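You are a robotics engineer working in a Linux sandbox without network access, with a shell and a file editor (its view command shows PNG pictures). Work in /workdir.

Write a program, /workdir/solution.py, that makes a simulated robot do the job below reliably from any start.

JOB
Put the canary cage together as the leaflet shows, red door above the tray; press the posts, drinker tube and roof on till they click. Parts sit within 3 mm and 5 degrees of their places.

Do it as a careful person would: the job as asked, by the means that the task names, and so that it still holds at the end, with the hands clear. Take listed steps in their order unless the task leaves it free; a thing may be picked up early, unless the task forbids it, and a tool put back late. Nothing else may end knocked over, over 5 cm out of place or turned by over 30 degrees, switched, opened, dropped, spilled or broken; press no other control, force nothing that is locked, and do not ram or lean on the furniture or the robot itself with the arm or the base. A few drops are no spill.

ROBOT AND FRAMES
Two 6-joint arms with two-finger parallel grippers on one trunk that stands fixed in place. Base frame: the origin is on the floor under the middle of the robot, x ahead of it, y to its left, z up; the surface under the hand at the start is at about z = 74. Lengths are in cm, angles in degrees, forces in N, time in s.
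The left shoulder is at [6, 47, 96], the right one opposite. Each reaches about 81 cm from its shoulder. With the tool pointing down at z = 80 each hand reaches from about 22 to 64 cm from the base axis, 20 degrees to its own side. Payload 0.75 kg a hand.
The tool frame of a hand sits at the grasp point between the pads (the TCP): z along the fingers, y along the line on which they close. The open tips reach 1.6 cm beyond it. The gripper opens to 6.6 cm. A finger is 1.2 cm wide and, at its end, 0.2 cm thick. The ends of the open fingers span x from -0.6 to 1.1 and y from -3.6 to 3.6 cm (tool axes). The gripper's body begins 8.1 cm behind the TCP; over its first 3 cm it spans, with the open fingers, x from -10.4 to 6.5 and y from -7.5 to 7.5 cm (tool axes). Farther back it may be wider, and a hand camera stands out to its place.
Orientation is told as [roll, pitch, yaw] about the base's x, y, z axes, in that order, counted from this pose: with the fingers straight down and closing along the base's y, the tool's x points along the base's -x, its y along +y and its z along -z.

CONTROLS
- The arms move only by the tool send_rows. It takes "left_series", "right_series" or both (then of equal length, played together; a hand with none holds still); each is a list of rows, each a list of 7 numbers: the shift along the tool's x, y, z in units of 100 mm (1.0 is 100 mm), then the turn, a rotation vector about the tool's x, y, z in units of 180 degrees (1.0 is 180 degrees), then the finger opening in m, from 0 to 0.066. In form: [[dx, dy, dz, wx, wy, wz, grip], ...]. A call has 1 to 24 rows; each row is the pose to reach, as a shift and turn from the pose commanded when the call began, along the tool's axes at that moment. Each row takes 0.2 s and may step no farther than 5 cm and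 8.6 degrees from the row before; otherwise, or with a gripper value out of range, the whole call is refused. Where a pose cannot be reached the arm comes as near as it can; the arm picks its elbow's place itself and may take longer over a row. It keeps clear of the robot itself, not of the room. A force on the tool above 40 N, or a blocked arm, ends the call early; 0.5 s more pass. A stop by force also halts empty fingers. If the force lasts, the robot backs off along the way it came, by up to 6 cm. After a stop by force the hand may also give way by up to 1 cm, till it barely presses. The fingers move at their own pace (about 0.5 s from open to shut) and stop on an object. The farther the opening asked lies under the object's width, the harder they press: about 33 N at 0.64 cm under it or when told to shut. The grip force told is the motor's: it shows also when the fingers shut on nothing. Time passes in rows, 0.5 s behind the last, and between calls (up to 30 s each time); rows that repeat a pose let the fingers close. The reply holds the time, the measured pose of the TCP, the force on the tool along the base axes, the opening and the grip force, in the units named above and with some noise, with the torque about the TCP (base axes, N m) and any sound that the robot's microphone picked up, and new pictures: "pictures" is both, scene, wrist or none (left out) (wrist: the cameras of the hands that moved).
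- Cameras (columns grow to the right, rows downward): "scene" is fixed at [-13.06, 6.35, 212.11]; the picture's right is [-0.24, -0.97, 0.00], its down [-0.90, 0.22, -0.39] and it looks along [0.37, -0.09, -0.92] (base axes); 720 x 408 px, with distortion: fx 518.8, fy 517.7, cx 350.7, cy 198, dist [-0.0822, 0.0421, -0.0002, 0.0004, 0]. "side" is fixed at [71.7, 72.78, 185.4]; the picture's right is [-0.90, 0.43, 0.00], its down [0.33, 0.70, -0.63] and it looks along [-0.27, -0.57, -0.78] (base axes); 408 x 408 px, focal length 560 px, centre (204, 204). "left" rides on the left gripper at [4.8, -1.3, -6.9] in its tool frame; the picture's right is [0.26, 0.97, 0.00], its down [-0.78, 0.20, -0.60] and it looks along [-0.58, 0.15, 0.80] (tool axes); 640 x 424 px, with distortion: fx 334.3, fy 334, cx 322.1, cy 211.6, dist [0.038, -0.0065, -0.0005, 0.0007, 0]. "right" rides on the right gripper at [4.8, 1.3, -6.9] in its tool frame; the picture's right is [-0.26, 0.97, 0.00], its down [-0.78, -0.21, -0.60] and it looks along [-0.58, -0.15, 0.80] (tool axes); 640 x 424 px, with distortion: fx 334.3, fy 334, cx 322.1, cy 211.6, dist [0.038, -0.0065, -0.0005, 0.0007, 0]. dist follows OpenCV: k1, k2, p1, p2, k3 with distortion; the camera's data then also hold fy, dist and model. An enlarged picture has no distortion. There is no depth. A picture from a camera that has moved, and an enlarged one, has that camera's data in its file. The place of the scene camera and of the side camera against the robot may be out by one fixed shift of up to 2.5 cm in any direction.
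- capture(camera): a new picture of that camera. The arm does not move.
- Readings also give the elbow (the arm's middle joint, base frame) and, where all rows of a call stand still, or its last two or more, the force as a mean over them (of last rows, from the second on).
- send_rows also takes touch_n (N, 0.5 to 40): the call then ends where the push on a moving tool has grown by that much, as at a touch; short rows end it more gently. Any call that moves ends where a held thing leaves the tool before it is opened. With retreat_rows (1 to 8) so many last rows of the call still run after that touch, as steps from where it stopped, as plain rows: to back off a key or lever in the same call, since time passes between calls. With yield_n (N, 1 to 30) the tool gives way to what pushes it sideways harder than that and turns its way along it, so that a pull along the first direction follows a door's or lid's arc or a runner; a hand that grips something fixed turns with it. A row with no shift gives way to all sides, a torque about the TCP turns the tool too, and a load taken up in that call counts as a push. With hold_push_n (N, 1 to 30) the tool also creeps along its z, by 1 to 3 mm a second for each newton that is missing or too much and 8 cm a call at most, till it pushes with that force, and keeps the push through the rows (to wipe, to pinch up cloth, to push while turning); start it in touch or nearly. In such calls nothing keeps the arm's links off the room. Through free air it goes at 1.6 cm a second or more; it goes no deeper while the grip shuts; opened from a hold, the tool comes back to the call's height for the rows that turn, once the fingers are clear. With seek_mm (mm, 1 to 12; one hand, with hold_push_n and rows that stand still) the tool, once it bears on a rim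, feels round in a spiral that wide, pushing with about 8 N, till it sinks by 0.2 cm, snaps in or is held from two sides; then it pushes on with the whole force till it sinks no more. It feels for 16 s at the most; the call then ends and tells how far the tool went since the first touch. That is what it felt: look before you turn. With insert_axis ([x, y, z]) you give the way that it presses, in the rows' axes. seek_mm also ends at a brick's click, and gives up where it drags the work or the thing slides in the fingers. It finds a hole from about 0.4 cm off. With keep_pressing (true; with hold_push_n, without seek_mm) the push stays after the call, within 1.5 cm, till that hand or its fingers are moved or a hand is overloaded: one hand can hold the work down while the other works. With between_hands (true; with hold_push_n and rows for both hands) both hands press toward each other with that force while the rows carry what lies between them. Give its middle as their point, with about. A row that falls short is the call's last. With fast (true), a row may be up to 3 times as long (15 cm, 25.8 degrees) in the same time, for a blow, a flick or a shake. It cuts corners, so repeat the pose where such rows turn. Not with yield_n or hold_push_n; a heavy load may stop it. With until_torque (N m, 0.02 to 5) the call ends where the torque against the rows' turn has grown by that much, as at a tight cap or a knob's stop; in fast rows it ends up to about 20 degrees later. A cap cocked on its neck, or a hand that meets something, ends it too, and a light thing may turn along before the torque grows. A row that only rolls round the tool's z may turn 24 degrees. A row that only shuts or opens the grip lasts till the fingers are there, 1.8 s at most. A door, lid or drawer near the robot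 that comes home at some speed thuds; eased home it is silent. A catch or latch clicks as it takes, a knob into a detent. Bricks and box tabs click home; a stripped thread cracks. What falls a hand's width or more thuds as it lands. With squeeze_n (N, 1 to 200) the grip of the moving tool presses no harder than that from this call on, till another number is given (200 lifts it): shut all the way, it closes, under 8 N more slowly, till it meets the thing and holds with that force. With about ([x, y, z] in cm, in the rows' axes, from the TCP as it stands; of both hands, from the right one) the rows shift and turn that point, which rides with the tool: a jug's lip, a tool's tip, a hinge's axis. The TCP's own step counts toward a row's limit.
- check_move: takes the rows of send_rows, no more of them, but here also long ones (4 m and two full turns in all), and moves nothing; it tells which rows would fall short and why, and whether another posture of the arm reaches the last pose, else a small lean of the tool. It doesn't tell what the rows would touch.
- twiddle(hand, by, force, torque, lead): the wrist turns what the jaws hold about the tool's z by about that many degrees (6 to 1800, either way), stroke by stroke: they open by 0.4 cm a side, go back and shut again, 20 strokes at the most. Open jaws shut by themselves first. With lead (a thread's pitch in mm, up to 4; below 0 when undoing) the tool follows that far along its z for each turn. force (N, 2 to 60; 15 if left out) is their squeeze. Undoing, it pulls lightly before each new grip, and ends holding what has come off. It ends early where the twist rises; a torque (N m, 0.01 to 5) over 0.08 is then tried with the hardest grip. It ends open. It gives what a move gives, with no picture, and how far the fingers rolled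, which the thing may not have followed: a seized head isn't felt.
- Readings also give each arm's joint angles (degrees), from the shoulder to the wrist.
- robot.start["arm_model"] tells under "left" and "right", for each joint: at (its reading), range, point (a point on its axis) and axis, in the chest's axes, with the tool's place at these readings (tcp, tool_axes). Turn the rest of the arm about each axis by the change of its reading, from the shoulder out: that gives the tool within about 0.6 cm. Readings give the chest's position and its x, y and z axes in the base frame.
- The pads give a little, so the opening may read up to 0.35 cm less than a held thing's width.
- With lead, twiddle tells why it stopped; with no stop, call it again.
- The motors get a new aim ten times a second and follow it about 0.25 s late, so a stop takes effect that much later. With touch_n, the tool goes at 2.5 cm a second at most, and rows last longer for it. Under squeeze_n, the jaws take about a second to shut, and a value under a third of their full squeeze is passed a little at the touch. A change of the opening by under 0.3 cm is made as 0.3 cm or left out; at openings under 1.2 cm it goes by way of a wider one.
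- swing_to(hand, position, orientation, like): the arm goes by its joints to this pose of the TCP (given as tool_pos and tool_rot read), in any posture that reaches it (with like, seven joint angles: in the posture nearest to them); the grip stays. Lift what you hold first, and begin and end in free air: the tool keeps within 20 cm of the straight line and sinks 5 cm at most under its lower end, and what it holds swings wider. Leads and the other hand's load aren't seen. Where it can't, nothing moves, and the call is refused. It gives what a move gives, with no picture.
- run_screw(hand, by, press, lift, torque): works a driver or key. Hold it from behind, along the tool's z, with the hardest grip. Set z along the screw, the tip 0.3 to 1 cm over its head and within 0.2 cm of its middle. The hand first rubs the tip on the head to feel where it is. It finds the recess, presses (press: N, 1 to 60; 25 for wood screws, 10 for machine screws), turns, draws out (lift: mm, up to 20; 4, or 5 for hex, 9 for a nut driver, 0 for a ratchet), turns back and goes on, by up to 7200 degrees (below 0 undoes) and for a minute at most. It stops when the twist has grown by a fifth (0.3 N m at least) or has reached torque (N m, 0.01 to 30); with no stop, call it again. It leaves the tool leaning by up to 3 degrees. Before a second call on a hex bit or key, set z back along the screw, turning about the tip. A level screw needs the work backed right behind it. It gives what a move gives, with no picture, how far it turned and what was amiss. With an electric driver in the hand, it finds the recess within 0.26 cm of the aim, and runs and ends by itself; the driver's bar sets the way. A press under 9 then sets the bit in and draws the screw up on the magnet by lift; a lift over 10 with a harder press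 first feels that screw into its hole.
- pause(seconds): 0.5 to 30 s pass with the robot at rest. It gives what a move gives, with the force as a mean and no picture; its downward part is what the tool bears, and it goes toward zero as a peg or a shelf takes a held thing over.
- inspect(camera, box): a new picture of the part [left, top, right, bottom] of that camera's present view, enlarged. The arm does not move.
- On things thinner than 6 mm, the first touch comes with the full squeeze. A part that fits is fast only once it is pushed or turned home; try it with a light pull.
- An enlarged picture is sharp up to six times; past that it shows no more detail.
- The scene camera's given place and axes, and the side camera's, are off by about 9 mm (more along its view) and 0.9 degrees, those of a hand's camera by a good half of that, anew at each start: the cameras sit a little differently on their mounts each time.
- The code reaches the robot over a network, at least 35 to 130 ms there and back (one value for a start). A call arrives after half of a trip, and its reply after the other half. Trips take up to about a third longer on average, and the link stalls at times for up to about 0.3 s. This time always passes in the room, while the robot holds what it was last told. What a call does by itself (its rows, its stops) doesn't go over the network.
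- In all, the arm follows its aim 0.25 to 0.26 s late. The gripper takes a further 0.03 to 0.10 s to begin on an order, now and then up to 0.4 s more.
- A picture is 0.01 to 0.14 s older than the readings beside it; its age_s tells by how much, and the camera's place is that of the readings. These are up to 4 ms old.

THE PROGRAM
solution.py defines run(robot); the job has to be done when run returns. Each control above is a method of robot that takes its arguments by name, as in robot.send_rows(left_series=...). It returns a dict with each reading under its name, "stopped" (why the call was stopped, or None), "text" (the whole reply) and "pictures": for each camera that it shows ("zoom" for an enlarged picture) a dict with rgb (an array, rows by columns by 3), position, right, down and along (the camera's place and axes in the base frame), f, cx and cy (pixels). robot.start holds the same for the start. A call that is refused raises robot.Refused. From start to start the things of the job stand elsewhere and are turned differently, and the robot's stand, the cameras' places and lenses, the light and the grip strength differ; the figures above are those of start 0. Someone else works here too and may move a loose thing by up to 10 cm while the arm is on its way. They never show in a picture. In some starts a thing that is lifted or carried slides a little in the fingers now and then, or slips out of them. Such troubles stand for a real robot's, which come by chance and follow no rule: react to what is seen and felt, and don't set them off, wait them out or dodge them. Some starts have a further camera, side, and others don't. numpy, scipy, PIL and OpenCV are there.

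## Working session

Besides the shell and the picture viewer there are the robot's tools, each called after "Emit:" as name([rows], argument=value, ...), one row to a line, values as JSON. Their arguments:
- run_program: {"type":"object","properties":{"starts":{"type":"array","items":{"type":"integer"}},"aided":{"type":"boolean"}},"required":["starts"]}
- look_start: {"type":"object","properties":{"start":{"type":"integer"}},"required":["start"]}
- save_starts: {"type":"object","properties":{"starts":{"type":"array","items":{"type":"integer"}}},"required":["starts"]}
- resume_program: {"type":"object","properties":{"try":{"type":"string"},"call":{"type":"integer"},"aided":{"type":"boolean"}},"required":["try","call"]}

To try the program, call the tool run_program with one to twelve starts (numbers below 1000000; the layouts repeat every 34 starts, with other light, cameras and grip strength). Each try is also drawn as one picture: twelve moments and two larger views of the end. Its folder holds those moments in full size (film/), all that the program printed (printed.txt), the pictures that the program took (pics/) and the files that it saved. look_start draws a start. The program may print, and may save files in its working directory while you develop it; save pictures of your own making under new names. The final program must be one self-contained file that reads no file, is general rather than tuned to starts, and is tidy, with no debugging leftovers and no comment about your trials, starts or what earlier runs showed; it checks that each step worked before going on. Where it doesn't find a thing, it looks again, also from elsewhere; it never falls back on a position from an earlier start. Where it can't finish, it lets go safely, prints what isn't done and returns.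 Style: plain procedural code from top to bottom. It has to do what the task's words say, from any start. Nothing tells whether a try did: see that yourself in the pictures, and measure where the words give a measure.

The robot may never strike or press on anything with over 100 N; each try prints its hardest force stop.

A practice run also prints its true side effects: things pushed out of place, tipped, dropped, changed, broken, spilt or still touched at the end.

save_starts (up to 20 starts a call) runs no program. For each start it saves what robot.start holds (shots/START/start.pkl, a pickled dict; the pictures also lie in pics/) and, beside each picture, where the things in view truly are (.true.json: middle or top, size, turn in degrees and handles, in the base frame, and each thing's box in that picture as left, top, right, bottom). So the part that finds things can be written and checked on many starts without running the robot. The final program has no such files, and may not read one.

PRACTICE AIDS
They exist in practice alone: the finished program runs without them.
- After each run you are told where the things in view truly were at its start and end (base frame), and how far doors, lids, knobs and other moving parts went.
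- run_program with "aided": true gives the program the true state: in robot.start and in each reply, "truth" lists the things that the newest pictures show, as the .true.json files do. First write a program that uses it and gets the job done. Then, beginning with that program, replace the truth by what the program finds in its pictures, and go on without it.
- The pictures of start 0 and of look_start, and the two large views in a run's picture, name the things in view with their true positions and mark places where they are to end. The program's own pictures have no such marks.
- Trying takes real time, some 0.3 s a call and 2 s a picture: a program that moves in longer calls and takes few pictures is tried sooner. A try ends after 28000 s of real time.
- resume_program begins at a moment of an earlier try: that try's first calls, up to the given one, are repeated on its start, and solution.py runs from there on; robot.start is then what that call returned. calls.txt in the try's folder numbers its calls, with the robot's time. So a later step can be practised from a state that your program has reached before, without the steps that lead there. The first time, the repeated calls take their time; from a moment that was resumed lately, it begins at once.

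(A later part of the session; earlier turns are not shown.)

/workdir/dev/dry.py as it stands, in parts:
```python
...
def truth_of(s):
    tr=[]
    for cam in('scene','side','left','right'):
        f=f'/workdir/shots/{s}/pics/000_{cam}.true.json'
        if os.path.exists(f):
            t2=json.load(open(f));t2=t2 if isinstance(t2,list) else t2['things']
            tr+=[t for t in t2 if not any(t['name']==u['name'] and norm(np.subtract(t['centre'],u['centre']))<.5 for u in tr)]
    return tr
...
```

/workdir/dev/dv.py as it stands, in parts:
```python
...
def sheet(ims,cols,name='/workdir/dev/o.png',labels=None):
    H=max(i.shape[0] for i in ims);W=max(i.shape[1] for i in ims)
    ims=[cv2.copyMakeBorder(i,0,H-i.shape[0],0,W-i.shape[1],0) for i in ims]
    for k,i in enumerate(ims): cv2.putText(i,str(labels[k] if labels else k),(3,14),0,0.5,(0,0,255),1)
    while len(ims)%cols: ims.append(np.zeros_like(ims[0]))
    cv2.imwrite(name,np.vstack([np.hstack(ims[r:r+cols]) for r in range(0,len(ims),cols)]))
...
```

```bash
cd /workdir/dev; cat src/k_sites.py src/l_seat.py
```

```text
# ---------------------------------------------------------------- where the cage is built

SMALL = ("cuttlebone", "foot", "tube", "feeder 1", "feeder 2")
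FLOOR_PLAN = surface_points([box((-11.4, 11.4), (-7.4, 7.4), (0, 1), GREEN)], 1.5)
TRAY_LANE = surface_points([box((-9, 9), (-24.5, -7.4), (0, 1), GREEN)], 1.5)


def loose(names):
    return [name for name in names if name in things and things[name]["shape"] and things[name]["parent"] is None]


def plan_of(name):
    """A thing, with all that is on it, as seen from above."""
    return cKDTree(np.vstack([apply(pose_of(kin), things[kin]["shape"]["cloud"]) for kin in family_of(name) if things[kin]["shape"]])[:, :2])


def distance_to(name, points):
    return plan_of(name).query(points[:, :2])[0].min()


def on_table(points):
    cells = np.round((points[:, :2] - PLAN[0, 0, :2]) / CELL).astype(int)
    return state.table[cells[:, 0], cells[:, 1]].min() > 0.5


def site_for_cage():
    """The pose, door towards the robot, at which both arms reach best and least has to be moved out of the way."""
    options = []
    for x, y, yaw in itertools.product(range(32, 43, 2), range(-6, 7, 2), (-100, -90, -80)):
        pose = shift(x, y, TABLE) @ turn("z", yaw)
        floor = apply(pose, FLOOR_PLAN)
        cost = ((x - 35) / 3.5) ** 2 + ((y + 1) / 4) ** 2 + ((yaw + 90) / 15) ** 2 + 100 * (not on_table(floor))
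        cost += sum(3 * max(wide - distance_to(name, floor), 0) ** 2
                    for name, wide in (("roof", 2.5), ("perch rack", 2.5), ("panel rack", 2.5), ("post rack", 3)))
        cost += sum((2.5 if name == "cuttlebone" else 0.7) * (distance_to(name, floor) < 7) for name in loose(SMALL))
        options.append((cost, len(options), pose))
    return min(options)[2]


def pushes(base, spots):
    """Ways for shut fingers to push along the base's y axis, with their leading corner passing through some spots."""
    tools = [turn("z", aside) @ turn("x", tilt) @ DOWN @ turn("z", spin) @ shift(-0.14, 0, -1.6)
             for aside in (-30, 0, 30) for tilt in (0, 20, 30, 40, 60) for spin in (0, 90, 180, 270)]
    tips = [point for point in hand_shape(0.0)["corners"] if point[2] > 1]
    return np.array([[base @ shift(*spot) @ shift(y=-apply(tool, tips)[:, 1].max()) @ tool for spot in spots] for tool in tools])


def tray_pushes(base, out):
    return pushes(base, [(0, -11 - out, 4.5), (0, -11 - out, 1.3), (0, -9.1, 1.3)])


def best_push(name, ways):
    """The cost, the hand and the way of the best push on a part."""
    best = np.inf, None, None
    for hand in HANDS:
        costs, room = way_strain(hand, ways), {**close_room(hand, ways[0, 1, :3, 3], name), "tight": 0}
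        for k in np.argsort(costs):
            if costs[k] < best[0] and (cost := costs[k] + way_cost(hand, ways[k], 0.0, room)) < best[0]:
                best = cost, hand, ways[k]
    return best


def site_for_tray():
    """The pose of the base at which the grille can be laid in and the tray slid in with least ado."""
    now, parts = pose_of("base"), loose(("grille", "tray"))
    holds = {(name, hand): holds_on(hand, name) for name in parts for hand in HANDS}
    options = []
    for pose in [now] + [shift(x, y, TABLE) @ turn("z", yaw) for x, y, yaw in
                         itertools.product(range(30, 49, 3), range(-18, 13, 3), range(120, 271, 15))]:
        cost = 0 if pose is now else 2 + gap(now, pose)[0] / 20 + gap(now, pose)[1] / 200 + abs(wrap(yaw_of(pose) + 90)) / 200
        floor, both = apply(pose, FLOOR_PLAN), apply(pose, np.vstack([FLOOR_PLAN, TRAY_LANE]))
        if pose is now or on_table(both):
            options.append((cost + min(way_strain(hand, tray_pushes(pose, 8.2)).min() for hand in HANDS), len(options), pose, floor, both))
    clouds = {name: plan_of(name) for name in loose(things) if name != "base"}
    best, kept = (np.inf, None), {name: thing.copy() for name, thing in things.items()}
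    for cost, _, pose, floor, both in sorted(options):
        if cost > best[0] - 0.5:
            break
        near = {name: cloud.query((floor if name in parts else both)[:, :2])[0].min() for name, cloud in clouds.items()}
        if pose is not now and min(near[name] for name in near if name not in SMALL) < 1.5:
            continue
        things["base"]["pose"] = pose
        for name in near:
            if name in SMALL and near[name] < 3:
                cost += 2.5 if name == "cuttlebone" else 0.5
                forget(name)
        cost += best_push("tray", tray_pushes(pose, 8.2))[0]
        for name in parts:
            routes = pose @ routes_to(name, SEATS[name][0])
            cost += cost < best[0] and min([9] + [found[0] for hand in HANDS for found in seatings(hand, name, routes, holds[name, hand])])
        best = min(best, (cost, pose), key=lambda option: option[0])
        for name, thing in kept.items():
            things[name].update(thing)
    log("tray site cost", best[0])
    if best[1] is None:
        raise Trouble("there is no room to slide the tray in")
    return best[1]


def make_room(points, wide):
    """Sets aside the small parts that stand near some points."""
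    for name in loose(SMALL):
        if distance_to(name, points) < wide:
            fetch(name, None)


def move_base(site):
    if gap(site, pose_of("base"))[0] > 1.5 or gap(site, pose_of("base"))[1] > 6:
        hand, _ = fetch("base", routes_to("base", site), None)
        put_down(hand, "base", site)


# ---------------------------------------------------------------- seating a part
# A job names a part, its hand, and its seat on a host (the base, or the foot); a step is a pose against that seat.

# The points of a part that have to meet their place, how much each axis of the seat matters, and how closely (cm).
FITS = {"grille": ([(x, y, 0) for x in (-8.9, 8.9) for y in (-5.1, 5.1)], (1, 1, 0.5), 0.13),
        "tray": ([(-8.3, 7.4, 0.7), (8.3, 7.4, 0.7)], (0.8, 0.3, 1), 0.1), "post": ([(0, 0, -1.7)], (1, 1, 0.4), 0.06),
        "clip panel": ([(-9.5, 0, 0), (9.5, 0, 0)], (1, 1, 0.3), 0.1), "door panel": ([(-9.5, 0, 0), (9.5, 0, 0)], (1, 1, 0.3), 0.1),
        "end panel": ([(-5.5, 0, 0), (5.5, 0, 0)], (1, 1, 0.3), 0.1), "perch": ([(0, -5.6, 0), (0, 5.6, 0)], (0.6, 1, 0.4), 0.1),
        "cuttlebone": ([(0, 0, -3.5)], (0.6, 1, 0.4), 0.1), "foot": ([(0, 2.1, 1.6), (0, 3.8, 3)], (1, 1, 0.6), 0.08),
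        "feeder": ([(-1.6, 1.7, 3), (1.6, 1.7, 3)], (1, 1, 0.5), 0.09), "tube": ([(0, 0, 0)], (1, 1, 0.4), 0.06),
        "roof": ([(x, y, 0) for x in (-10, 10) for y in (-6, 6)], (1, 1, 0.4), 0.08)}


def seat_of(job):
    return pose_of(job.host) @ job.seat


def tool_for(job, step):
    return seat_of(job) @ step @ job.twin @ inv(things[job.name]["pose"])


def step_of(job):
    return inv(seat_of(job)) @ pose_of(job.name) @ inv(job.twin)


def lead(job, step, pace=1.0, free=False):
    """Takes the part to a step. Gives how far from it the part's tips stay, along the seat's axes."""
    if not slide(job.hand, tool_for(job, step), pace, free=free):
        raise Trouble(f"the {job.kind} was stopped")
    tips = FITS[job.kind][0]
    miss = (apply(step_of(job), tips) - apply(step, tips)).mean(0)
    log("  lead", step[:3, 3], "miss", miss, "force", arms[job.hand]["force"], "width", arms[job.hand]["width"], true_error(job.name))
    return miss


def see_held(job):
    """Sees how the held part lies against its host."""
    tips, weights, tolerance = FITS[job.kind]
    spots = apply(pose_of(job.name) @ inv(job.twin), tips)
    radius = norm(spots - spots.mean(0), axis=1).max() * 0.7 + 5
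    axes = np.diag(weights) @ seat_of(job)[:3, :3].T
    seen = measure([job.name, job.host, "base"], job.host, spots, radius, tolerance, [OTHER[job.hand]], axes, 5)
    for name in (job.name, "base"):
        if seen[name].count(False) > 1 and True not in seen[name]:
            raise Astray(name)


def line_up(job, step):
    """Brings the held part closely to a step."""
    tips, weights, tolerance = FITS[job.kind]
    see_held(job)
    lead(job, step, free=True)
    settle(job.hand, tool_for(job, step), 1.2 * tolerance, apply(things[job.name]["pose"] @ inv(job.twin), tips),
           np.diag(weights) @ seat_of(job)[:3, :3].T)


def clicked():
    return "snap" in state.heard or "click" in state.heard


def press_home(job):
    """Presses the part straight down, harder each time, till it clicks; what slides in the fingers is followed up."""
    for _ in range(2):
        aside = np.zeros(3)
        for force in (14, 21, 27, 33):
            path = line_to(job.hand, tool_for(job, shift(*aside)), 0.4)
            give = give_for(job.hand, np.array([0, 0, -force]), seat_of(job)[:3, 3])
            done = follow(job.hand, path + path[-1:] * 2, False, give, 2)
            log("  press", force, step_of(job)[:3, 3], "force", arms[job.hand]["force"], state.heard)
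            aside[:2] = np.clip(aside[:2] - 0.6 * apply(step_of(job), FITS[job.kind][0]).mean(0)[:2], -0.3, 0.3)
            if clicked() and (job.kind != "roof" or force > 30) or not done:
                break
        follow(job.hand, [joints_now(job.hand)] * 2, False)
        if clicked():
            return
        loosen(job.name, 0.4, 3)
        see_held(job)
    raise Trouble(f"the {job.kind} does not click")


def enter(job, above, inside):
    """Lines the part up over an opening and lowers it in; where it meets the rim, it goes up and looks again."""
    for _ in range(4):
        line_up(job, above)
        if lead(job, inside, 0.3)[2] < 0.45:
            return
        lead(job, shift(z=0.5) @ above)
        loosen(job.name, 0.15, 1.5)
        loosen("base", (0.15, 0.15, 0), (0, 0, 0.6))
    raise Trouble(f"the {job.kind} does not go in")


def lay_grille(job):
    """One corner goes in first and into the base's corner, which guides the edges as the grille is levelled."""
    def cornered(inset, z, roll, pitch):
        return shift(8.9 - inset, 5.1 - inset, z) @ turn("y", pitch) @ turn("x", -roll) @ shift(-8.9, -5.1)

    lead(job, cornered(0.35, 3.4, 7, 5), free=True)
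    line_up(job, cornered(0.35, 2.6, 7, 5))
    for step in (cornered(0.35, 1.35, 7, 5), cornered(-0.2, 1.35, 7, 5), cornered(-0.17, 1.3, 0, 5), cornered(-0.13, 1.1, 0, 0)):
        lead(job, step, 0.3)
    lead(job, shift(0.05, 0.05, -0.1), 0.4)


def start_tray(job):
    lead(job, shift(0, -13.6, 0.9), free=True)
    line_up(job, shift(0, -13.1, 0.17))
    lead(job, shift(0, -11, 0.15), 0.4)
    lead(job, shift(0, -8.2, -0.15), 0.6)


def push(name, ways):
    """Pushes a part with shut fingers along the best of some ways, and draws the hand back."""
    _, hand, way = best_push(name, ways)
    if hand is None:
        raise Trouble(f"the {name} can't be pushed home")
    way = inv(pose_of("base")) @ way
    reserve(hand, pose_of("base") @ way)
    arms[hand]["grip"] = 0.0
    go_to(hand, pose_of("base") @ way[0])
    sight(take_picture(hand), "base")
    slide(hand, pose_of("base") @ way[1], 1.0)
    measure(["base"], hand, [(pose_of("base") @ way[2])[:3, 3]], 12, 0.12, (), pose_of("base")[:3, 1:3].T, 2)
    settle(hand, pose_of("base") @ way[1], 0.15, tries=2)
    slide(hand, pose_of("base") @ way[2], 0.5, free=False)
    log("pushed", name, (inv(pose_of("base")) @ pose_of(hand) - way[2])[:3, 3], arms[hand]["force"])
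    for back in ((0, -1.2, 0.4), (0, -2.5, 5)):
        slide(hand, pose_of("base") @ shift(*back) @ way[2], 1.0, free=False)
    arms[hand]["needs"] = []
    loosen("base", (0.3, 0.4, 0), (0, 0, 1.5))


def push_tray():
    """Pushes the tray in by its knob, till the base gives way a little."""
    push("tray", tray_pushes(pose_of("base"), SEATS["tray"][0][1, 3] - things["tray"]["pose"][1, 3]))
    put_thing("tray", "base", SEATS["tray"][0] @ shift(y=-0.1), spread((0.08, 0.25, 0.05), 0.3))


def right_cuttlebone():
    """The cuttlebone is let go leaning; a push on its top, as far as the wires, stands it upright."""
    push("cuttlebone", pushes(pose_of("base"), [(0, 1.8, 21), (0, 3, 14.9), (0, 5, 14.9)]))


def set_post(job):
    enter(job, shift(z=2.1), shift(z=0.8))
    press_home(job)


def slide_panel(job):
    """Slides a panel down between its posts; where it binds, it is eased up and sent down again."""
    enter(job, shift(z=15.6), shift(z=12.8))
    for depth in (0.2, 0.5, 0.8):
        high = lead(job, shift(z=-depth), 1.0)[2] - depth
        if high < 0.25:
            return
        lead(job, shift(z=high + 1))
    raise Trouble(f"the {job.kind} does not slide down")


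def lower_into_cage(job):
    line_up(job, job.way[0])
    for step in job.way[1:-2]:
        lead(job, step, 1.0, free=True)
    line_up(job, job.way[-2])
    lead(job, job.way[-1], 0.4)


def hang(job):
    line_up(job, job.way[0])
    lead(job, job.way[1], 0.4)
    lead(job, shift(z=-0.1), 0.3)


def press_tube(job):
    enter(job, shift(z=1.2), shift(z=0.3))
    press_home(job)


def press_roof(job):
    enter(job, shift(z=1.5), shift(z=0.4))
    press_home(job)


SEATING = {"grille": lay_grille, "tray": start_tray, "post": set_post, "clip panel": slide_panel, "door panel": slide_panel,
           "end panel": slide_panel, "perch": lower_into_cage, "cuttlebone": lower_into_cage, "foot": hang, "feeder": hang,
           "tube": press_tube, "roof": press_roof}


def is_seated(job):
    """Looks whether a part that has been let go sits in its place; if it seems not to, takes a closer look."""
    corners = SHAPES[job.kind]["corners"]
    for tolerance in (0.16, 0.08):
        spots = apply(pose_of(job.name), [corners.min(0), corners.max(0)])
        seen = measure([job.name, job.host, "base"], job.host, spots, size_of(job.name) + 1, tolerance, HANDS)[job.name]
        off = norm(apply(step_of(job), corners) - corners, axis=1).max()
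        log("seated?", job.name, seen, "off %.2f" % off, untwist(step_of(job)) * [1, 1, 1, 57, 57, 57], true_error(job.name))
        if True in seen and off < 0.6:
            return True
        loosen(job.name, 0.4, 3, shift(*middle_of(SHAPES[job.kind])))
    return False


def withdraw(job):
    """Takes the held part back from where it is to the start of its way."""
    for step in job.way[::-1]:
        if norm(step[:3, 3]) > norm(step_of(job)[:3, 3]) + 0.3:
            slide(job.hand, tool_for(job, step), 1.0, free=False)


def fit(name, seat):
    """Fetches a part, seats it and lets go of it. A click shows that it is home, or else a look."""
    kind = kind_of(name)
    host = "foot" if kind == "tube" else "base"
    routes = routes_to(kind, seat)
    begun = [np.less(gap(pose_of(host) @ route[-1], pose_of(name)), (4, 20)).all() for route in routes]
    hand, route = fetch(name, routes[begun] if any(begun) else routes, host)
    twin = inv(seat @ WAYS[kind][0][-1]) @ route[-1]
    job = SimpleNamespace(name=name, kind=kind, hand=hand, host=host, seat=seat, twin=twin, way=inv(seat) @ route @ inv(twin))
    checkpoint("held " + name)
    reserve(hand, [tool_for(job, step) for step in job.way])
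    if any(begun):
        withdraw(job)
    go_to(hand, tool_for(job, job.way[0]))
    loosen("base", (0.05, 0.05, 0), (0, 0, 0.2))
    sight(take_picture(hand), "base")
    state.heard = ""
    try:
        SEATING[kind](job)
    except Trouble:
        if not has_lost(hand):
            withdraw(job)
        raise
    loosen("base", (0.15, 0.15, 0), (0, 0, 0.6))
    put_thing(name, host, route[-1] if kind == "tray" else seat @ twin, spread(0.25, 2, shift(*middle_of(SHAPES[kind]))))
    let_go(hand, name)
    if kind == "tray":
        push_tray()
    if kind == "cuttlebone":
        right_cuttlebone()
    if kind not in ("post", "tube", "roof") and not is_seated(job):
        raise Trouble(f"the {kind} is not in its place")
    state.seated[name] = seat @ twin
    if kind == "post" or "panel" in kind:
        things["base"]["shape"] = SHAPES["base"] = combine(SHAPES["base"], SHAPES[kind], seat @ twin)
        forget(name)
```

```bash
cd /workdir/dev; cat src/m_run.py; cat dv.py; cat dry.py; cat lg.sh cp.py why.py
```

```text
# ---------------------------------------------------------------- the job

def get_ready():
    for hand in HANDS:
        take_aim(hand)
        run_path(hand, [raised(joints_now(hand), 15), rest_angles(hand)])
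    missing = survey()
    for hand in HANDS:
        calibrate(hand)
        park(hand)
    for name in missing:
        find(name)
    state.site = site_for_cage()
    state.keep_free = apply(state.site, FLOOR_PLAN)


def stand_for_tray():
    site = site_for_tray()
    log("tray site", site[:3, 3], yaw_of(site), "cage site", state.site[:3, 3], yaw_of(state.site))
    needed = apply(site, np.vstack([FLOOR_PLAN, TRAY_LANE]))
    state.keep_free = np.vstack([needed, apply(state.site, FLOOR_PLAN)])
    make_room(needed, 3)
    move_base(site)


def close_tray():
    for _ in range(3):
        loosen("tray", (0, 0.6, 0), 0)
        knob = apply(pose_of("tray"), [(0, -6.4, 1)])
        measure(["tray", "base"], "base", knob, 11, 0.07, HANDS, pose_of("base")[:3, 1:2].T)
        out = SEATS["tray"][0][1, 3] - things["tray"]["pose"][1, 3]
        log("tray out", out, true_error("tray"))
        if out < 0.17:
            return
        push_tray()
    raise Trouble("the tray is not home")


def bring_over(name, hand):
    """Puts a part down on an arm's own side, with its front towards that arm."""
    spots = bare_spots(name)
    spots = spots[np.argsort(norm(spots - (30, 0.65 * SHOULDER[hand][1], TABLE), axis=1))[:5]]
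    poses = [shift(*spot) @ turn("z", np.degrees(np.arctan2(*(spot - SHOULDER[hand])[1::-1])) - 90) for spot in spots]
    hand, route = fetch(name, np.array([[lift_of(name, pose), pose] for pose in poses]), None)
    put_down(hand, name, route[-1])


def stand_for_cage():
    """Moves the base to its site. While it is still low, each arm gets a feeder within its reach."""
    site = site_for_cage()
    state.keep_free = np.vstack([apply(pose, FLOOR_PLAN) for pose in (site, pose_of("base"))])
    make_room(apply(site, FLOOR_PLAN), 7)
    move_base(site)
    state.keep_free = apply(pose_of("base"), FLOOR_PLAN)
    for hand in HANDS:
        name = min(("feeder 1", "feeder 2"), key=lambda name: norm(centre_of(name) - SHOULDER[hand]))
        if norm(centre_of(name) - SHOULDER[hand]) > 55:
            bring_over(name, hand)
    close_tray()


def fit_next(kind):
    """Fits one more part of a kind: the farthest free seat comes first, with the part that suits it best."""
    names = [name for name in things if kind_of(name) == kind and name not in state.seated]
    taken = [pose[:3, 3] for name, pose in state.seated.items() if kind_of(name) == kind]
    seats = [seat for seat in SEATS[kind] if all(norm(seat[:3, 3] - place) > 3 for place in taken)]
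    names = [name for name in names if holder_of(name)] or names
    seat = max(seats, key=lambda seat: (pose_of("base") @ seat)[0, 3])
    if len(names) > 1:
        routes = pose_of("base") @ routes_to(kind, seat)
        names.sort(key=lambda name: (plan_for(name, routes, np.inf)["cost"], norm(centre_of(name) - routes[0, -1, :3, 3])))
    fit(names[0], seat)


def check_table():
    """Looks from above whether the loose things still are where they were, and seeks those that are not."""
    astray = []
    for y in (-35, 20):
        pic = take_picture("scene", (42, y, TABLE), 32)
        names = [name for name in loose(things) if name not in RACKED and (centre_of(name)[1] < -8) == (y < 0)]
        astray += [name for name in names if sight(pic, name, 0.3) is False]
    for name in astray:
        if sight(take_picture("scene", centre_of(name), size_of(name) + 2), name, 0.3) is False:
            forget(name)
    for name, thing in things.items():
        if thing["shape"] is None and thing["parent"] is None and "camera" not in name:
            find(name)


def recover(trouble):
    """After a mishap: gives up what has fallen for lost, doubts what did not show, and frees the empty hands."""
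    for hand, arm in arms.items():
        arm["needs"] = []
        if has_lost(hand):
            name, arm["holds"] = arm["holds"], None
            put_thing(name, None, pose_of(name), spread(3, 20))
            forget(name)
    for hand, arm in arms.items():
        if arm["holds"] is None:
            if clearance(hand, joints_now(hand), room_for(hand)) < 1:
                slide(hand, shift(z=2) @ pose_of(hand) @ shift(z=-3), free=False)
            park(hand)
    if isinstance(trouble, Astray):
        loosen(trouble.args[0], 0.5, 50 / size_of(trouble.args[0]))


def finish():
    close_tray()
    for hand in HANDS:
        park(hand, 60)


STEPS = ["ready", "tray site", "grille", "tray", "cage site", *["post"] * 4, "clip panel", "door panel", "end panel", "end panel",
         "perch", "perch", "cuttlebone", "foot", "feeder", "feeder", "tube", "roof", "finish"]
CHORES = {"ready": get_ready, "tray site": stand_for_tray, "cage site": stand_for_cage, "finish": finish}


def do_step(step):
    """Does a step of the job, and tries it again after a mishap."""
    trouble = None
    for _ in range(5):
        try:
            if trouble:
                print(f"{step}: {trouble}; trying again")
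                recover(trouble)
            if step not in ("ready", "finish"):
                check_table()
            return CHORES[step]() if step in CHORES else fit_next(step)
        except Trouble as error:
            trouble = error
            checkpoint("trouble")
    raise trouble


def give_up():
    """Puts down what the hands hold, and draws them back."""
    for hand in HANDS:
        try:
            if arms[hand]["holds"] and not has_lost(hand):
                fetch(arms[hand]["holds"], None)
            park(hand, 60)
        except Trouble as trouble:
            print(f"The {hand} hand stays where it is: {trouble}")


def run(robot):
    begin(robot)
    for done, step in enumerate(STEPS):
        try:
            do_step(step)
        except (Trouble, robot.Refused) as trouble:
            give_up()
            print(f"Stopped: {trouble}. Not done: {', '.join(STEPS[done:])}")
            return
    print("The cage is put together.")
"""dev helpers on top of the source parts"""
import sys,glob,pickle,json,time,os
sys.path.insert(0,'/workdir/dev')
import numpy as np
DEV=dict(n=0,truth=None,show=True,shots=[])
def log(*a): print(('%6.1f'%DEV.get('t',0)),*a)
def show(pic,name,shape,pose,others,share):
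    if not DEV['show']: return
    DEV['n']+=1;os.makedirs('ov',exist_ok=True)
    im=overlay(pic,[(shape,pose)],others);cv2.putText(im,'%s %.2f t%.0f'%(name,share,DEV.get('t',0)),(3,im.shape[0]-6),0,.5,(0,0,255),1)
    cv2.imwrite('ov/%03d.jpg'%DEV['n'],im)
for _f in sorted(glob.glob('/workdir/dev/src/[a-z]_*.py')):
    exec(compile(open(_f).read(),_f,'exec'),globals())
np.set_printoptions(precision=2,suppress=True,linewidth=170)
_note=note
def note(reply):
    DEV['t']=reply.get('t',DEV.get('t',0))
    if reply.get('truth'): DEV['truth']=reply['truth']
    DEV['reply']=reply
    return _note(reply)
def overlay(pic,bodies,others=(),sc=1.0,crop=None,gain=1):
    im=np.clip(pic['rgb'][:,:,::-1]*gain,0,255).astype('u1').copy()
    if sc!=1: im=cv2.resize(im,None,fx=sc,fy=sc,interpolation=cv2.INTER_CUBIC)
    for k,(shape,pose) in enumerate(bodies):
        m=edge_marks(pic,shape,pose,list(others)+[b for j,b in enumerate(bodies) if j!=k],most=1500)
        if not len(m['own']): continue
        px=(project(pic,apply(pose,m['point']))+.5)*sc
        for (u,v),s,c in zip(px,m['same'],m['own']):
            cv2.circle(im,(int(u),int(v)),0 if sc<1.5 else 1,(255,0,255) if s.all() else (0,255,255) if c not in(YELLOW,WHITE,WOOD) else (255,0,0),-1)
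    if crop is not None: im=im[int(crop[1]*sc):int(crop[3]*sc),int(crop[0]*sc):int(crop[2]*sc)]
    return im
def sheet(ims,cols,name='/workdir/dev/o.png',labels=None):
    H=max(i.shape[0] for i in ims);W=max(i.shape[1] for i in ims)
    ims=[cv2.copyMakeBorder(i,0,H-i.shape[0],0,W-i.shape[1],0) for i in ims]
    for k,i in enumerate(ims): cv2.putText(i,str(labels[k] if labels else k),(3,14),0,0.5,(0,0,255),1)
    while len(ims)%cols: ims.append(np.zeros_like(ims[0]))
    cv2.imwrite(name,np.vstack([np.hstack(ims[r:r+cols]) for r in range(0,len(ims),cols)]))
def truth_pose(t,z=None):
    return shift(t['centre'][0],t['centre'][1],t['foot_top_z'][0] if z is None else z)@turn('z',t['yaw'])
def record(camera,focus,radius,tag):
    "a picture kept with the camera's believed pose"
    pic=take_picture(camera,focus,radius);shot=next(iter(DEV['reply']['pictures'].values()))
    DEV['shots'].append(dict(tag=tag,shot=shot,eye=pose_of(camera+' camera'),truth=DEV['truth'],tools={h:pose_of(h) for h in HANDS},widths={h:arms[h]['width'] for h in HANDS}))
    return pic
def fit_dims(build,dims,free,views,pose,spans=(6,4,3,3),cov=None,sig=0.3,eye=(0.06,0.15)):
    """views: [pic, pose of the thing's parent in the camera, extra dims]; fits dims and one pose, and a small error for each view"""
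    dims=dict(dims);d0=dict(dims);prior=pose.copy();cov=spread(.5,3) if cov is None else cov;n=len(free)
    loc=[np.eye(4) for v in views]
    for span in spans:
        cache={}
        def get(extra):
            k=tuple(sorted(extra.items()))
            if k not in cache:
                sh=build({**dims,**extra});D=[]
                for f in free:
                    a=build({**dims,**extra,f:dims[f]+0.002})
                    key=lambda s:np.c_[s['point'],s['na']*3,s['nb']*3]
                    key2=lambda s:np.c_[s['point'],s['nb']*3,s['na']*3]
                    tr=cKDTree(np.vstack([key(a),key2(a)]));dd,ii=tr.query(key(sh));ii%=len(a['point'])
                    d=(a['point'][ii]-sh['point']);d-=sh['along']*np.sum(d*sh['along'],1)[:,None];d[norm(d,axis=1)>0.02]=0
                    D.append(d/0.002)
                cache[k]=sh,D
            return cache[k]
        N=n+6+6*len(views);rows=[];shares=[]
        for i,(pic,par,ex) in enumerate(views):
            sh,D=get(ex);P=par@pose@loc[i]
            m=edge_marks(pic,sh,P,ex.get('others',()) if 0 else pic.get('others',()),most=1000)
            if len(m['own'])<10: shares.append(0);continue
            px,J=slopes(pic,P,m);where,suit=edge_finds(pic,m,px,span)
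            A=np.zeros((len(J),N));A[:,n:n+6]=J;A[:,n+6+6*i:n+12+6*i]=J
            for k,d in enumerate(D): A[:,k]=np.sum(J[:,:3]*d[m['index']],1)
            rows.append((A,where,suit,mark_weights(pic,P,m)*8));shares.append((suit*np.exp(-.5*(where/1.5)**2)).max(1).mean())
        A,where,suit,w=(np.concatenate(r) for r in zip(*rows))
        from scipy.linalg import block_diag
        W=block_diag(np.eye(n)/sig**2,inv(cov),*[inv(spread(*eye))]*len(views))
        off=np.r_[[dims[k]-d0[k] for k in free],untwist(inv(prior)@pose),np.concatenate([untwist(l) for l in loc])];x=np.zeros(N)
        for width in np.geomspace(span/2,max(1,span/4),6):
            miss=where-(A@x)[:,None];vote=suit*np.exp(-.5*(miss/width)**2);vote/=vote.sum(1,keepdims=True)+.15
            H=(A.T*w*vote.sum(1))@A+W;x+=np.linalg.solve(H,A.T@(w*(vote*miss).sum(1))-W@(off+x))
        for k,s in zip(free,x): dims[k]+=s
        pose=pose@twist(x[n:n+6]);loc=[l@twist(x[n+6+6*i:n+12+6*i]) for i,l in enumerate(loc)]
    print(' '.join(f'{k}={dims[k]:.3f}({s:.3f})' for k,s in zip(free,np.sqrt(np.diag(inv(H))))),'shares',np.round(shares,2))
    return dims,pose,[v[1]@pose@l for v,l in zip(views,loc)]
NAMES={'cage base':'base','dirt tray':'tray','floor grille':'grille','seed feeder':'feeder','drinker foot':'foot','corner post':'post'}
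def errors(truth,only=None):
    "belief against truth: bbox centres and yaw"
    out=[]
    for t in truth:
        k=NAMES.get(t['name'],t['name']);c=[n for n in things if kind_of(n)==k]
        if only and k not in only: continue
        if not c: out.append(k+' MISSING');continue
        e={n:apply(pose_of(n),(0,0,2.3) if n=='base' else middle_of(SHAPES[kind_of(n)]))-t['centre'] for n in c};n=min(e,key=lambda n:norm(e[n]))
        out.append('%s %.1f,%.1f,%.1f/%.0f'%(n[:4],*e[n],wrap(yaw_of(pose_of(n))-t['yaw'],{'post':90,'grille':180,'cuttlebone':180,'perch':180,'end panel':180}.get(k,360))))
    return ' '.join(out)
def dump(f='state.pkl'):
    th={n:{**t,'shape':bool(t['shape'])} for n,t in things.items()}
    pickle.dump(dict(things=th,arms=arms,state={k:v for k,v in vars(state).items() if k!='robot'},truth=DEV['truth']),open(f,'wb'))
def restore(f,robot=None):
    D=pickle.load(open(f,'rb'));things.clear();arms.clear();arms.update(D['arms']);vars(state).update(D['state']);state.robot=robot;DEV['truth']=D['truth']
    SHAPES['base']=base_shape()
    if 'seated' not in D['state']:
        state.seated={n:t['pose'] for n,t in D['things'].items() if t['parent']=='base'}
        for n,p in state.seated.items():
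            k=kind_of(n)
            if k=='post' or 'panel' in k: state.seated[n]=min([s@w for s in SEATS[k] for w in twins_of(k)],key=lambda q:sum(gap(p,q)));D['things'][n]['shape']=False
    for n,p in state.seated.items():
        if kind_of(n)=='post' or 'panel' in n: SHAPES['base']=combine(SHAPES['base'],SHAPES[kind_of(n)],p)
    things.update({n:{**t,'shape':SHAPES[kind_of(n)] if t['shape'] else None} for n,t in D['things'].items()})
_take_picture=take_picture
def take_picture(camera,focus=None,radius=None):
    pic=_take_picture(camera,focus,radius)
    if DEV['show']:
        os.makedirs('st',exist_ok=True);shot=dict(next(iter(DEV['reply']['pictures'].values())))
        shot['rgb']=cv2.imencode('.jpg',shot['rgb'],[cv2.IMWRITE_JPEG_QUALITY,97,cv2.IMWRITE_JPEG_SAMPLING_FACTOR,cv2.IMWRITE_JPEG_SAMPLING_FACTOR_444])[1]
        state.shot=shot,camera;dump('st/%07.1f.pkl'%DEV['t']);del state.shot
    return pic
def replay(run,t):
    "state and picture nearest to time t"
    F=glob.glob(f'/workdir/runs/{run}*/st/*.pkl');restore(min(F,key=lambda f:abs(float(os.path.basename(f)[:-4])-t)))
    shot,camera=state.shot;DEV['show']=False
    return {**prepare({**shot,'rgb':cv2.imdecode(shot['rgb'],1)}),'camera':camera+' camera'}
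def checkpoint(tag):
    os.makedirs('cp',exist_ok=True);r={'t':DEV['t']};state.key=np.r_[r['t'],np.degrees(0),arms['left']['read'],arms['right']['read']]
    dump('cp/%07.1f_%s.pkl'%(r['t'],tag.replace(' ','')));log('== checkpoint',tag,'cpu %.0f'%time.process_time())
def resume(robot):
    t=robot.start['t'];F=[f for f in glob.glob('/workdir/runs/*/cp/*.pkl') if abs(float(os.path.basename(f).split('_')[0])-t)<1.5]
    def d(f):
        k=pickle.load(open(f,'rb'))['state']['key'];return abs(k[0]-t)+sum(np.abs(k[2+6*i:8+6*i]-solve_joints(h,read_tool(robot.start,h))).max() for i,h in enumerate(HANDS))
    f=min(F,key=d);restore(f,robot);log('resumed',f,d(f));note(robot.start)
def dev_run(robot,until=99):
    import traceback
    sys.stdout=open('out.txt','w',buffering=1)
    if robot.start['t']>0.01: resume(robot)
    else: begin(robot);state.done=0
    try:
        while state.done<min(until,len(STEPS)):
            log('STEP',state.done,STEPS[state.done]);do_step(STEPS[state.done]);state.done+=1;checkpoint('s%d'%state.done)
            if DEV['truth']: log('errors',errors(DEV['truth']))
    except Exception:
        traceback.print_exc(file=sys.stdout);dump('fail.pkl')
def true_error(name):
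    "belief minus truth of a part's middle against the base, in the base's axes"
    tr=DEV['reply'].get('truth') or DEV['truth'] or []
    b=[t for t in tr if t['name']=='cage base'];c=[t for t in tr if NAMES.get(t['name'],t['name']).replace('drinker ','').replace('cage ','')==kind_of(name)]
    if not b or not c: return ''
    B=pose_of('base');mine=centre_of(name)-apply(B,(0,0,2.3));t=min(c,key=lambda t:norm(mine-np.subtract(t['centre'],b[0]['centre'])));e=mine-np.subtract(t['centre'],b[0]['centre'])
    return 'ERR '+str(e@B[:3,:3])+' tilt %d'%t['tilt']
"kinematic dry run of the whole job with a perfect robot and no pictures"
import dv,traceback
from dv import *
class Fake:
    class Refused(Exception): pass
    def __init__(s): s.t=0;s.q={h:arms[h]['read'].copy() for h in HANDS};s.w={h:6.6 for h in HANDS};s.next=0
    def reply(s):
        r={'t':s.t,'stopped':None,'text':'heard: snap'}
        for h in HANDS:
            p=tool_at(h,s.q[h])@DOWN;sg=np.where([1,0,0,1,0,1],-1 if h=='left' else 1,1)
            r.update({h+'_tool_pos':p[:3,3],h+'_tool_rot':Rotation.from_matrix(p[:3,:3]).as_euler('xyz',degrees=True),h+'_joint angles':np.insert(s.q[h]*sg,2,0),h+'_gripper_width':s.w[h],h+'_ft_force':[0,0,0]})
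        return r
    def swing_to(s,**k): return s.reply()
def follow(hand,path,free=True,press=None,hold=0,**o):
    r=state.robot;r.q[hand]=path[-1]-arms[hand]['offset'];arms[hand]['flex']*=0;r.t+=.2*len(path)+.8;r.w[hand]=arms[hand]['span'] if arms[hand]['holds'] else arms[hand]['grip'];note(r.reply());return True
def set_grip(hand,width,rows=3,**o):
    r=state.robot;r.w[hand]=sys._getframe(1).f_locals['width'] if width==0 else width;arms[hand]['grip']=width;r.t+=1.5;note(r.reply())
def measure(names,*a,**k): return {n:[True] for n in names}
dv.check_table=lambda:None;dv.follow=follow;dv.set_grip=set_grip;dv.measure=measure;dv.sight=lambda *a,**k:True;dv.take_picture=lambda *a,**k:None;dv.checkpoint=lambda t:None
def truth_of(s):
    tr=[]
    for cam in('scene','side','left','right'):
        f=f'/workdir/shots/{s}/pics/000_{cam}.true.json'
        if os.path.exists(f):
            t2=json.load(open(f));t2=t2 if isinstance(t2,list) else t2['things']
            tr+=[t for t in t2 if not any(t['name']==u['name'] and norm(np.subtract(t['centre'],u['centre']))<.5 for u in tr)]
    return tr
def load(s):
    restore(glob.glob('/workdir/runs/017_start0/cp/*')[0]);tr=truth_of(s);by=lambda n:[t for t in tr if t['name']==n];cov=spread(.1,.5)
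    rng=np.random.default_rng(s)
    for h in HANDS: arms[h]['offset']=rng.normal(size=6)*[1,.5,.5,2,2,2]
    def put(n,t): put_thing(n,None,shift(*t['centre'])@turn('z',t['yaw'])@shift(*-middle_of(SHAPES[kind_of(n)])),cov)
    for n,k in(('base','cage base'),('tray','dirt tray'),('grille','floor grille'),('cuttlebone','cuttlebone'),('foot','drinker foot')): put(n,by(k)[0])
    for i,t in enumerate(by('seed feeder')): put(f'feeder {i+1}',t)
    d=by('door panel')[0];put_thing('panel rack',None,shift(*d['centre'][:2],74)@turn('z',d['yaw'])@shift(0,-.7,0),cov)
    p=by('perch');put_thing('perch rack',None,shift(*np.mean([t['centre'][:2] for t in p],0),74)@turn('z',p[0]['yaw']),cov)
    p=by('corner post');a,b=np.array(p[0]['centre']),np.array(p[1]['centre']);u=(b-a)/norm(b-a)
    put_thing('post rack',None,shift(*(a+7.5*u)[:2],74)@turn('z',np.degrees(np.arctan2(u[1],u[0]))-90),cov)
    for r in RACKED:
        for n,pl in RACKED[r].items(): put_thing(n,r,pl,cov)
    F=glob.glob(f'/workdir/runs/*_start{s}/cp/*_s1.pkl');known={}
    if F: D=pickle.load(open(F[0],'rb'));known={n:D['things'][n]['pose'] for n in('roof','tube')}
    for n,lo,hi in(('roof',(50,-45),(58,-30)),('tube',(22,-15),(30,12))):
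        if n in known: put_thing(n,None,known[n],cov);continue
        best=[]
        for _ in range(150):
            things[n]['pose']=P=shift(*rng.uniform(lo,hi),74)@turn('z',rng.uniform(0,360) if n=='tube' else rng.normal(-90,8))@rests_of(n)[0]
            pts=apply(P,SHAPES[n]['cloud']);dd=min(distance_to(o,pts) for o in loose(things) if o!=n);best.append((min(dd,3.5),-len(best),P))
            if dd>3.5: break
        things[n]['pose']=max(best)[2]
    state.table[:]=9;state.clutter=np.zeros((0,3))
    state.robot=Fake();note(state.robot.reply());state.site=site_for_cage();state.keep_free=apply(state.site,FLOOR_PLAN);state.done=1
if __name__=='__main__':
    out=sys.stdout;os.makedirs('dry',exist_ok=True)
    for s in map(int,sys.argv[1].split(',')):
        sys.stdout=open(f'dry/{s}.txt','w',buffering=1);t0=time.process_time();load(s);fails=[]
        for k in range(1,len(STEPS)):
            log('STEP',k,STEPS[k],'cpu %.0f'%(time.process_time()-t0));dump(f'dry/{s}_{k}.pkl')
            try: do_step(STEPS[k])
            except Exception as e: dump(f'dry/{s}_f.pkl');traceback.print_exc(file=sys.stdout);fails.append(f'{k} {STEPS[k]}: {e}');break
        txt=open(f'dry/{s}.txt').read()
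        print(s,'cpu %.0f t %.0f'%(time.process_time()-t0,state.robot.t),'grips',txt.count(' grip '),fails,file=out,flush=True)
#!/bin/bash
# lg.sh run from-regex [exclude]
d=$(ls -d /workdir/runs/$1* | head -1)
awk -v p="$2" '$0~p{f=1} f' $d/out.txt | grep -vE "^    [a-z{~^]|^    +[~^]|Traceback|votes|${3:-zzzz}" | sed -E 's/np\.(float64|int64)\(([^)]*)\)/\2/g; s/([0-9]\.[0-9]{2})[0-9]+/\1/g; s/ +/ /g; s/ camera//; s/File "\/workdir\/dev\/(src\/)?//' | cut -c1-${W:-170}
"cp.py run: checkpoints with their call numbers"
import sys,glob,os,re
for d in sorted(glob.glob(f'/workdir/runs/{sys.argv[1]}*')):
    C=[(int(m[1]),float(m[2])) for l in open(d+'/calls.txt') if (m:=re.match(r'(\d+) ([\d.]+) s',l))]
    out=[]
    for f in sorted(glob.glob(d+'/cp/*.pkl')):
        t,tag=os.path.basename(f)[:-4].split('_');c=min(C,key=lambda c:abs(c[1]-float(t)));out.append(f'{tag}:{c[0]}')
    print(os.path.basename(d),' '.join(out))
"why.py state kind: what the planner has for a kind"
from dry import *
def why(name,routes):
    every=grasps_of(kind_of(name))
    for h in HANDS:
        H=holds_on(h,name);P=pose_of(name);G=np.array([g[1] for g in every])
        reach=(way_strain(h,np.stack([P@G,lift_of(name,P)@G],1))<np.inf).sum()
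        S=seatings(h,name,routes,every,24);D=seatings(h,name,routes,H)
        print(name,P[:3,3],h,'reach',reach,'holds',len(H),H and round(H[0][0],1),'seat grasps',len(S),S and round(S[0][0],1),'direct',D and round(D[0][0],1))
if __name__=='__main__':
    restore(sys.argv[1]);state.robot=Fake();kind=sys.argv[2]
    taken=[things[n]['pose'][:3,3] for n in things if kind_of(n)==kind and things[n]['parent']=='base']
    for seat in SEATS[kind]:
        if any(norm(seat[:3,3]-p)<3 for p in taken): continue
        print('seat',(pose_of('base')@seat)[:3,3])
        for n in things:
            if kind_of(n)==kind and things[n]['parent']!='base': why(n,pose_of('base')@routes_to(kind,seat))
```

```bash
cd /workdir/dev; cat t.py; ls ../runs/026_start1/cp; ./lg.sh 026_start1 "STEP 1" "settle|sight" | head -70
```

```text
from dry import *
ims=[]
for s in (0,4,1,2,5,6):
    restore(glob.glob(f'/workdir/runs/026_start{s}/cp/*_s1.pkl')[0])
    im=np.dstack([np.clip(state.table*25,0,160).astype('u1')]*3)
    def dot(P,c):
        for p in P:
            i,j=np.round((p[:2]-PLAN[0,0,:2])/CELL).astype(int)
            if 0<=i<im.shape[0] and 0<=j<im.shape[1]: im[i,j]=c
    dot(state.clutter,(0,0,255))
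    for n,t in things.items():
        if t['shape']: dot(apply(pose_of(n),t['shape']['fine']),(0,255,0) if n in SMALL else (255,200,0))
    ims.append(im[::-1,::-1].copy())
sheet(ims,3,labels=[0,4,1,2,5,6])
00091.3_s1.pkl
00129.7_trouble.pkl
00136.0_trouble.pkl
 91.3 STEP 1 tray site
 91.3 tray site cost 5.37
 91.3 tray site [ 45.45 -12.44 73.97] -93.09 cage site [34. -2. 74.] -90.0
 91.3 plan foot {'cost': 3.64, 'hand': 'right', 'hold': 0.2, 'stop': array([ 34. , -54.8, 74. ]), 'new hold': 0.2}
 110.6 measure foot doubt 0.18 {'foot': [True]}
 117.2 grip right foot width 2.84 of 3.00 off [-0.03 0.06 -0.13 -0.28 -0.15 0.05]
 118.5 plan foot {'cost': 3.39, 'hand': 'right', 'hold': 0.0, 'stop': array([ 34. , -54.8, 74. ]), 'new hold': 0.2}
 129.7 plan tube {'cost': inf}
 129.7 == checkpoint trouble cpu 62
tray site: the arms can't bring the tube to its place; trying again
 136.0 tray site cost 4.82
 136.0 tray site [ 45.48 -12.36 73.97] -93.10 cage site [34. -2. 74.] -90.0
 136.0 plan tube {'cost': inf}
 136.0 == checkpoint trouble cpu 73
tray site: the arms can't bring the tube to its place; trying again
 136.0 tray site cost 4.82
 136.0 tray site [ 45.48 -12.37 73.97] -93.11 cage site [34. -2. 74.] -90.0
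 136.0 plan tube {'cost': inf}
 136.0 == checkpoint trouble cpu 84
tray site: the arms can't bring the tube to its place; trying again
 136.0 tray site cost 4.81
 136.0 tray site [ 45.48 -12.38 73.97] -93.11 cage site [34. -2. 74.] -90.0
 136.0 plan tube {'cost': inf}
 136.0 == checkpoint trouble cpu 96
tray site: the arms can't bring the tube to its place; trying again
 136.0 tray site cost 4.81
 136.0 tray site [ 45.48 -12.39 73.97] -93.12 cage site [34. -2. 74.] -90.0
 136.0 plan tube {'cost': inf}
 136.0 == checkpoint trouble cpu 108
 dv.py", line 137, in dev_run
 m_run.py", line 134, in do_step
 m_run.py", line 130, in do_step
 m_run.py", line 24, in stand_for_tray
 k_sites.py", line 106, in make_room
 j_hands.py", line 137, in fetch
dv.Trouble: the arms can't bring the tube to its place
```

View /workdir/dev/o.png

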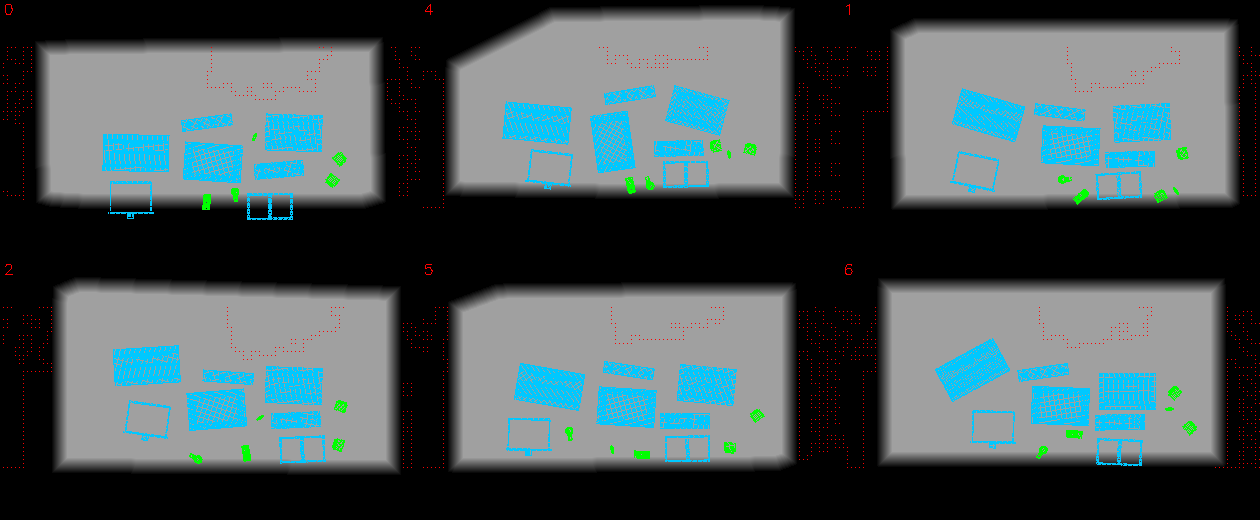

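View /workdir/start0/pics/000_side.png

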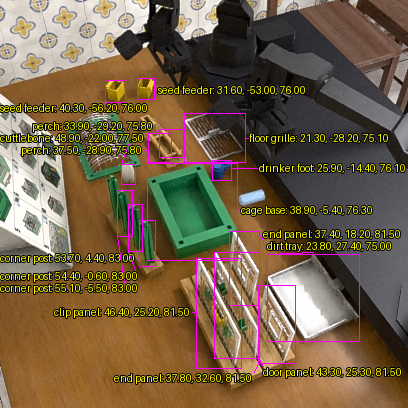

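```bash
cd /workdir/dev; ls ../shots | tr '\n' ' '; ls ../shots/4/pics; cat > t2.py <<'E'
from dry import *
ims=[]
for s in (4,0,1,9,11,15):
    im=cv2.imread(f'/workdir/shots/{s}/pics/000_scene.png');ims.append(cv2.resize(im,None,fx=.9,fy=.9))
sheet(ims,2,labels=[4,0,1,9,11,15])
for s in range(34):
    tr=truth_of(s)
    lo=[(round(t['centre'][0],1),t['name'][:4]) for t in tr]
    print(s,sorted(lo)[:4],[ (np.round(t['centre'][:2]),round(t['yaw'])) for t in tr if t['name']=='cage base'])
E
python t2.py
```

```text
0 1 10 11 12 13 14 15 16 17 18 19 2 20 21 22 23 24 25 26 27 28 29 3 30 31 32 33 4 5 6 7 8 9 000_left.json
000_left.png
000_left.true.json
000_right.json
000_right.png
000_right.true.json
000_scene.json
000_scene.png
000_scene.true.json
000_side.json
000_side.png
000_side.true.json
0 [(21.3, 'floo'), (23.8, 'dirt'), (25.9, 'drin'), (31.6, 'seed')] [(array([39., -5.]), 86)]
1 [(25.0, 'seed'), (26.8, 'cutt'), (29.3, 'floo'), (32.1, 'drin')] [(array([ 46., -13.]), -94)]
2 [(24.5, 'drin'), (28.1, 'floo'), (30.0, 'seed'), (37.9, 'perc')] [(array([44., -6.]), 95)]
3 [(22.9, 'floo'), (24.3, 'drin'), (24.4, 'seed'), (25.0, 'dirt')] [(array([41., -7.]), 83)]
4 [(30.5, 'drin'), (34.0, 'floo'), (35.9, 'dirt'), (41.9, 'cutt')] [(array([47.,  2.]), -172)]
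5 [(28.3, 'cutt'), (28.3, 'floo'), (28.5, 'seed'), (33.7, 'dirt')] [(array([45., -3.]), -94)]
6 [(26.8, 'drin'), (27.2, 'floo'), (35.8, 'dirt'), (37.3, 'perc')] [(array([45., -8.]), -92)]
7 [(31.8, 'drin'), (34.2, 'floo'), (35.5, 'dirt'), (40.0, 'seed')] [(array([46., -2.]), -96)]
8 [(28.5, 'floo'), (29.9, 'seed'), (30.3, 'drin'), (31.5, 'dirt')] [(array([ 46., -12.]), 94)]
9 [(33.4, 'floo'), (35.8, 'dirt'), (36.1, 'drin'), (36.2, 'seed')] [(array([51., -0.]), -91)]
10 [(32.0, 'seed'), (33.9, 'floo'), (37.3, 'dirt'), (38.4, 'drin')] [(array([51., -9.]), -95)]
11 [(28.9, 'cutt'), (29.0, 'floo'), (31.9, 'drin'), (32.2, 'dirt')] [(array([40.,  0.]), -5)]
12 [(25.4, 'drin'), (26.7, 'seed'), (27.6, 'floo'), (32.3, 'dirt')] [(array([ 41., -12.]), 84)]
13 [(22.3, 'floo'), (24.1, 'dirt'), (24.2, 'seed'), (29.2, 'drin')] [(array([31., -2.]), 55)]
14 [(22.9, 'floo'), (24.2, 'seed'), (25.7, 'dirt'), (27.1, 'drin')] [(array([41.,  4.]), -94)]
15 [(25.0, 'seed'), (30.1, 'floo'), (32.3, 'seed'), (35.8, 'cage')] [(array([ 36., -19.]), 171)]
16 [(33.3, 'drin'), (33.3, 'floo'), (34.1, 'seed'), (35.9, 'dirt')] [(array([ 50., -12.]), -86)]
17 [(28.2, 'floo'), (29.3, 'drin'), (30.2, 'cutt'), (30.5, 'dirt')] [(array([45., -6.]), -89)]
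18 [(28.6, 'floo'), (29.3, 'seed'), (29.4, 'drin'), (33.3, 'dirt')] [(array([ 44., -16.]), -83)]
19 [(24.3, 'drin'), (28.2, 'floo'), (30.6, 'seed'), (31.3, 'seed')] [(array([45., -1.]), -86)]
20 [(26.3, 'seed'), (28.0, 'floo'), (30.5, 'dirt'), (38.7, 'perc')] [(array([40., -5.]), 134)]
21 [(31.2, 'seed'), (33.4, 'floo'), (37.2, 'dirt'), (42.0, 'perc')] [(array([45., -3.]), 17)]
22 [(21.5, 'floo'), (22.8, 'seed'), (23.2, 'seed'), (25.7, 'dirt')] [(array([40.,  5.]), -90)]
23 [(33.6, 'floo'), (36.7, 'cutt'), (36.8, 'drin'), (40.0, 'seed')] [(array([ 49., -12.]), -87)]
24 [(27.3, 'seed'), (29.0, 'dirt'), (29.8, 'floo'), (31.4, 'drin')] [(array([40., -5.]), -93)]
25 [(36.0, 'drin'), (36.3, 'floo'), (39.1, 'seed'), (39.9, 'dirt')] [(array([ 52., -15.]), -88)]
26 [(28.2, 'floo'), (30.1, 'dirt'), (32.0, 'cutt'), (32.7, 'seed')] [(array([45.,  0.]), -90)]
27 [(21.4, 'floo'), (23.6, 'seed'), (24.1, 'drin'), (24.8, 'cutt')] [(array([ 35., -14.]), -16)]
28 [(23.3, 'cutt'), (26.5, 'floo'), (29.0, 'dirt'), (29.1, 'seed')] [(array([41., -0.]), -60)]
29 [(23.9, 'floo'), (24.6, 'drin'), (26.1, 'seed'), (26.8, 'dirt')] [(array([33.,  3.]), 177)]
30 [(23.7, 'floo'), (25.8, 'dirt'), (29.7, 'seed'), (32.2, 'perc')] [(array([40.,  4.]), -92)]
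31 [(32.0, 'floo'), (32.6, 'cutt'), (36.1, 'dirt'), (37.7, 'seed')] [(array([47., -6.]), -91)]
32 [(27.4, 'floo'), (29.8, 'dirt'), (34.2, 'seed'), (40.5, 'cage')] [(array([40., -1.]), -83)]
33 [(32.9, 'floo'), (38.3, 'dirt'), (39.5, 'seed'), (39.9, 'cutt')] [(array([51., -2.]), -89)]
```

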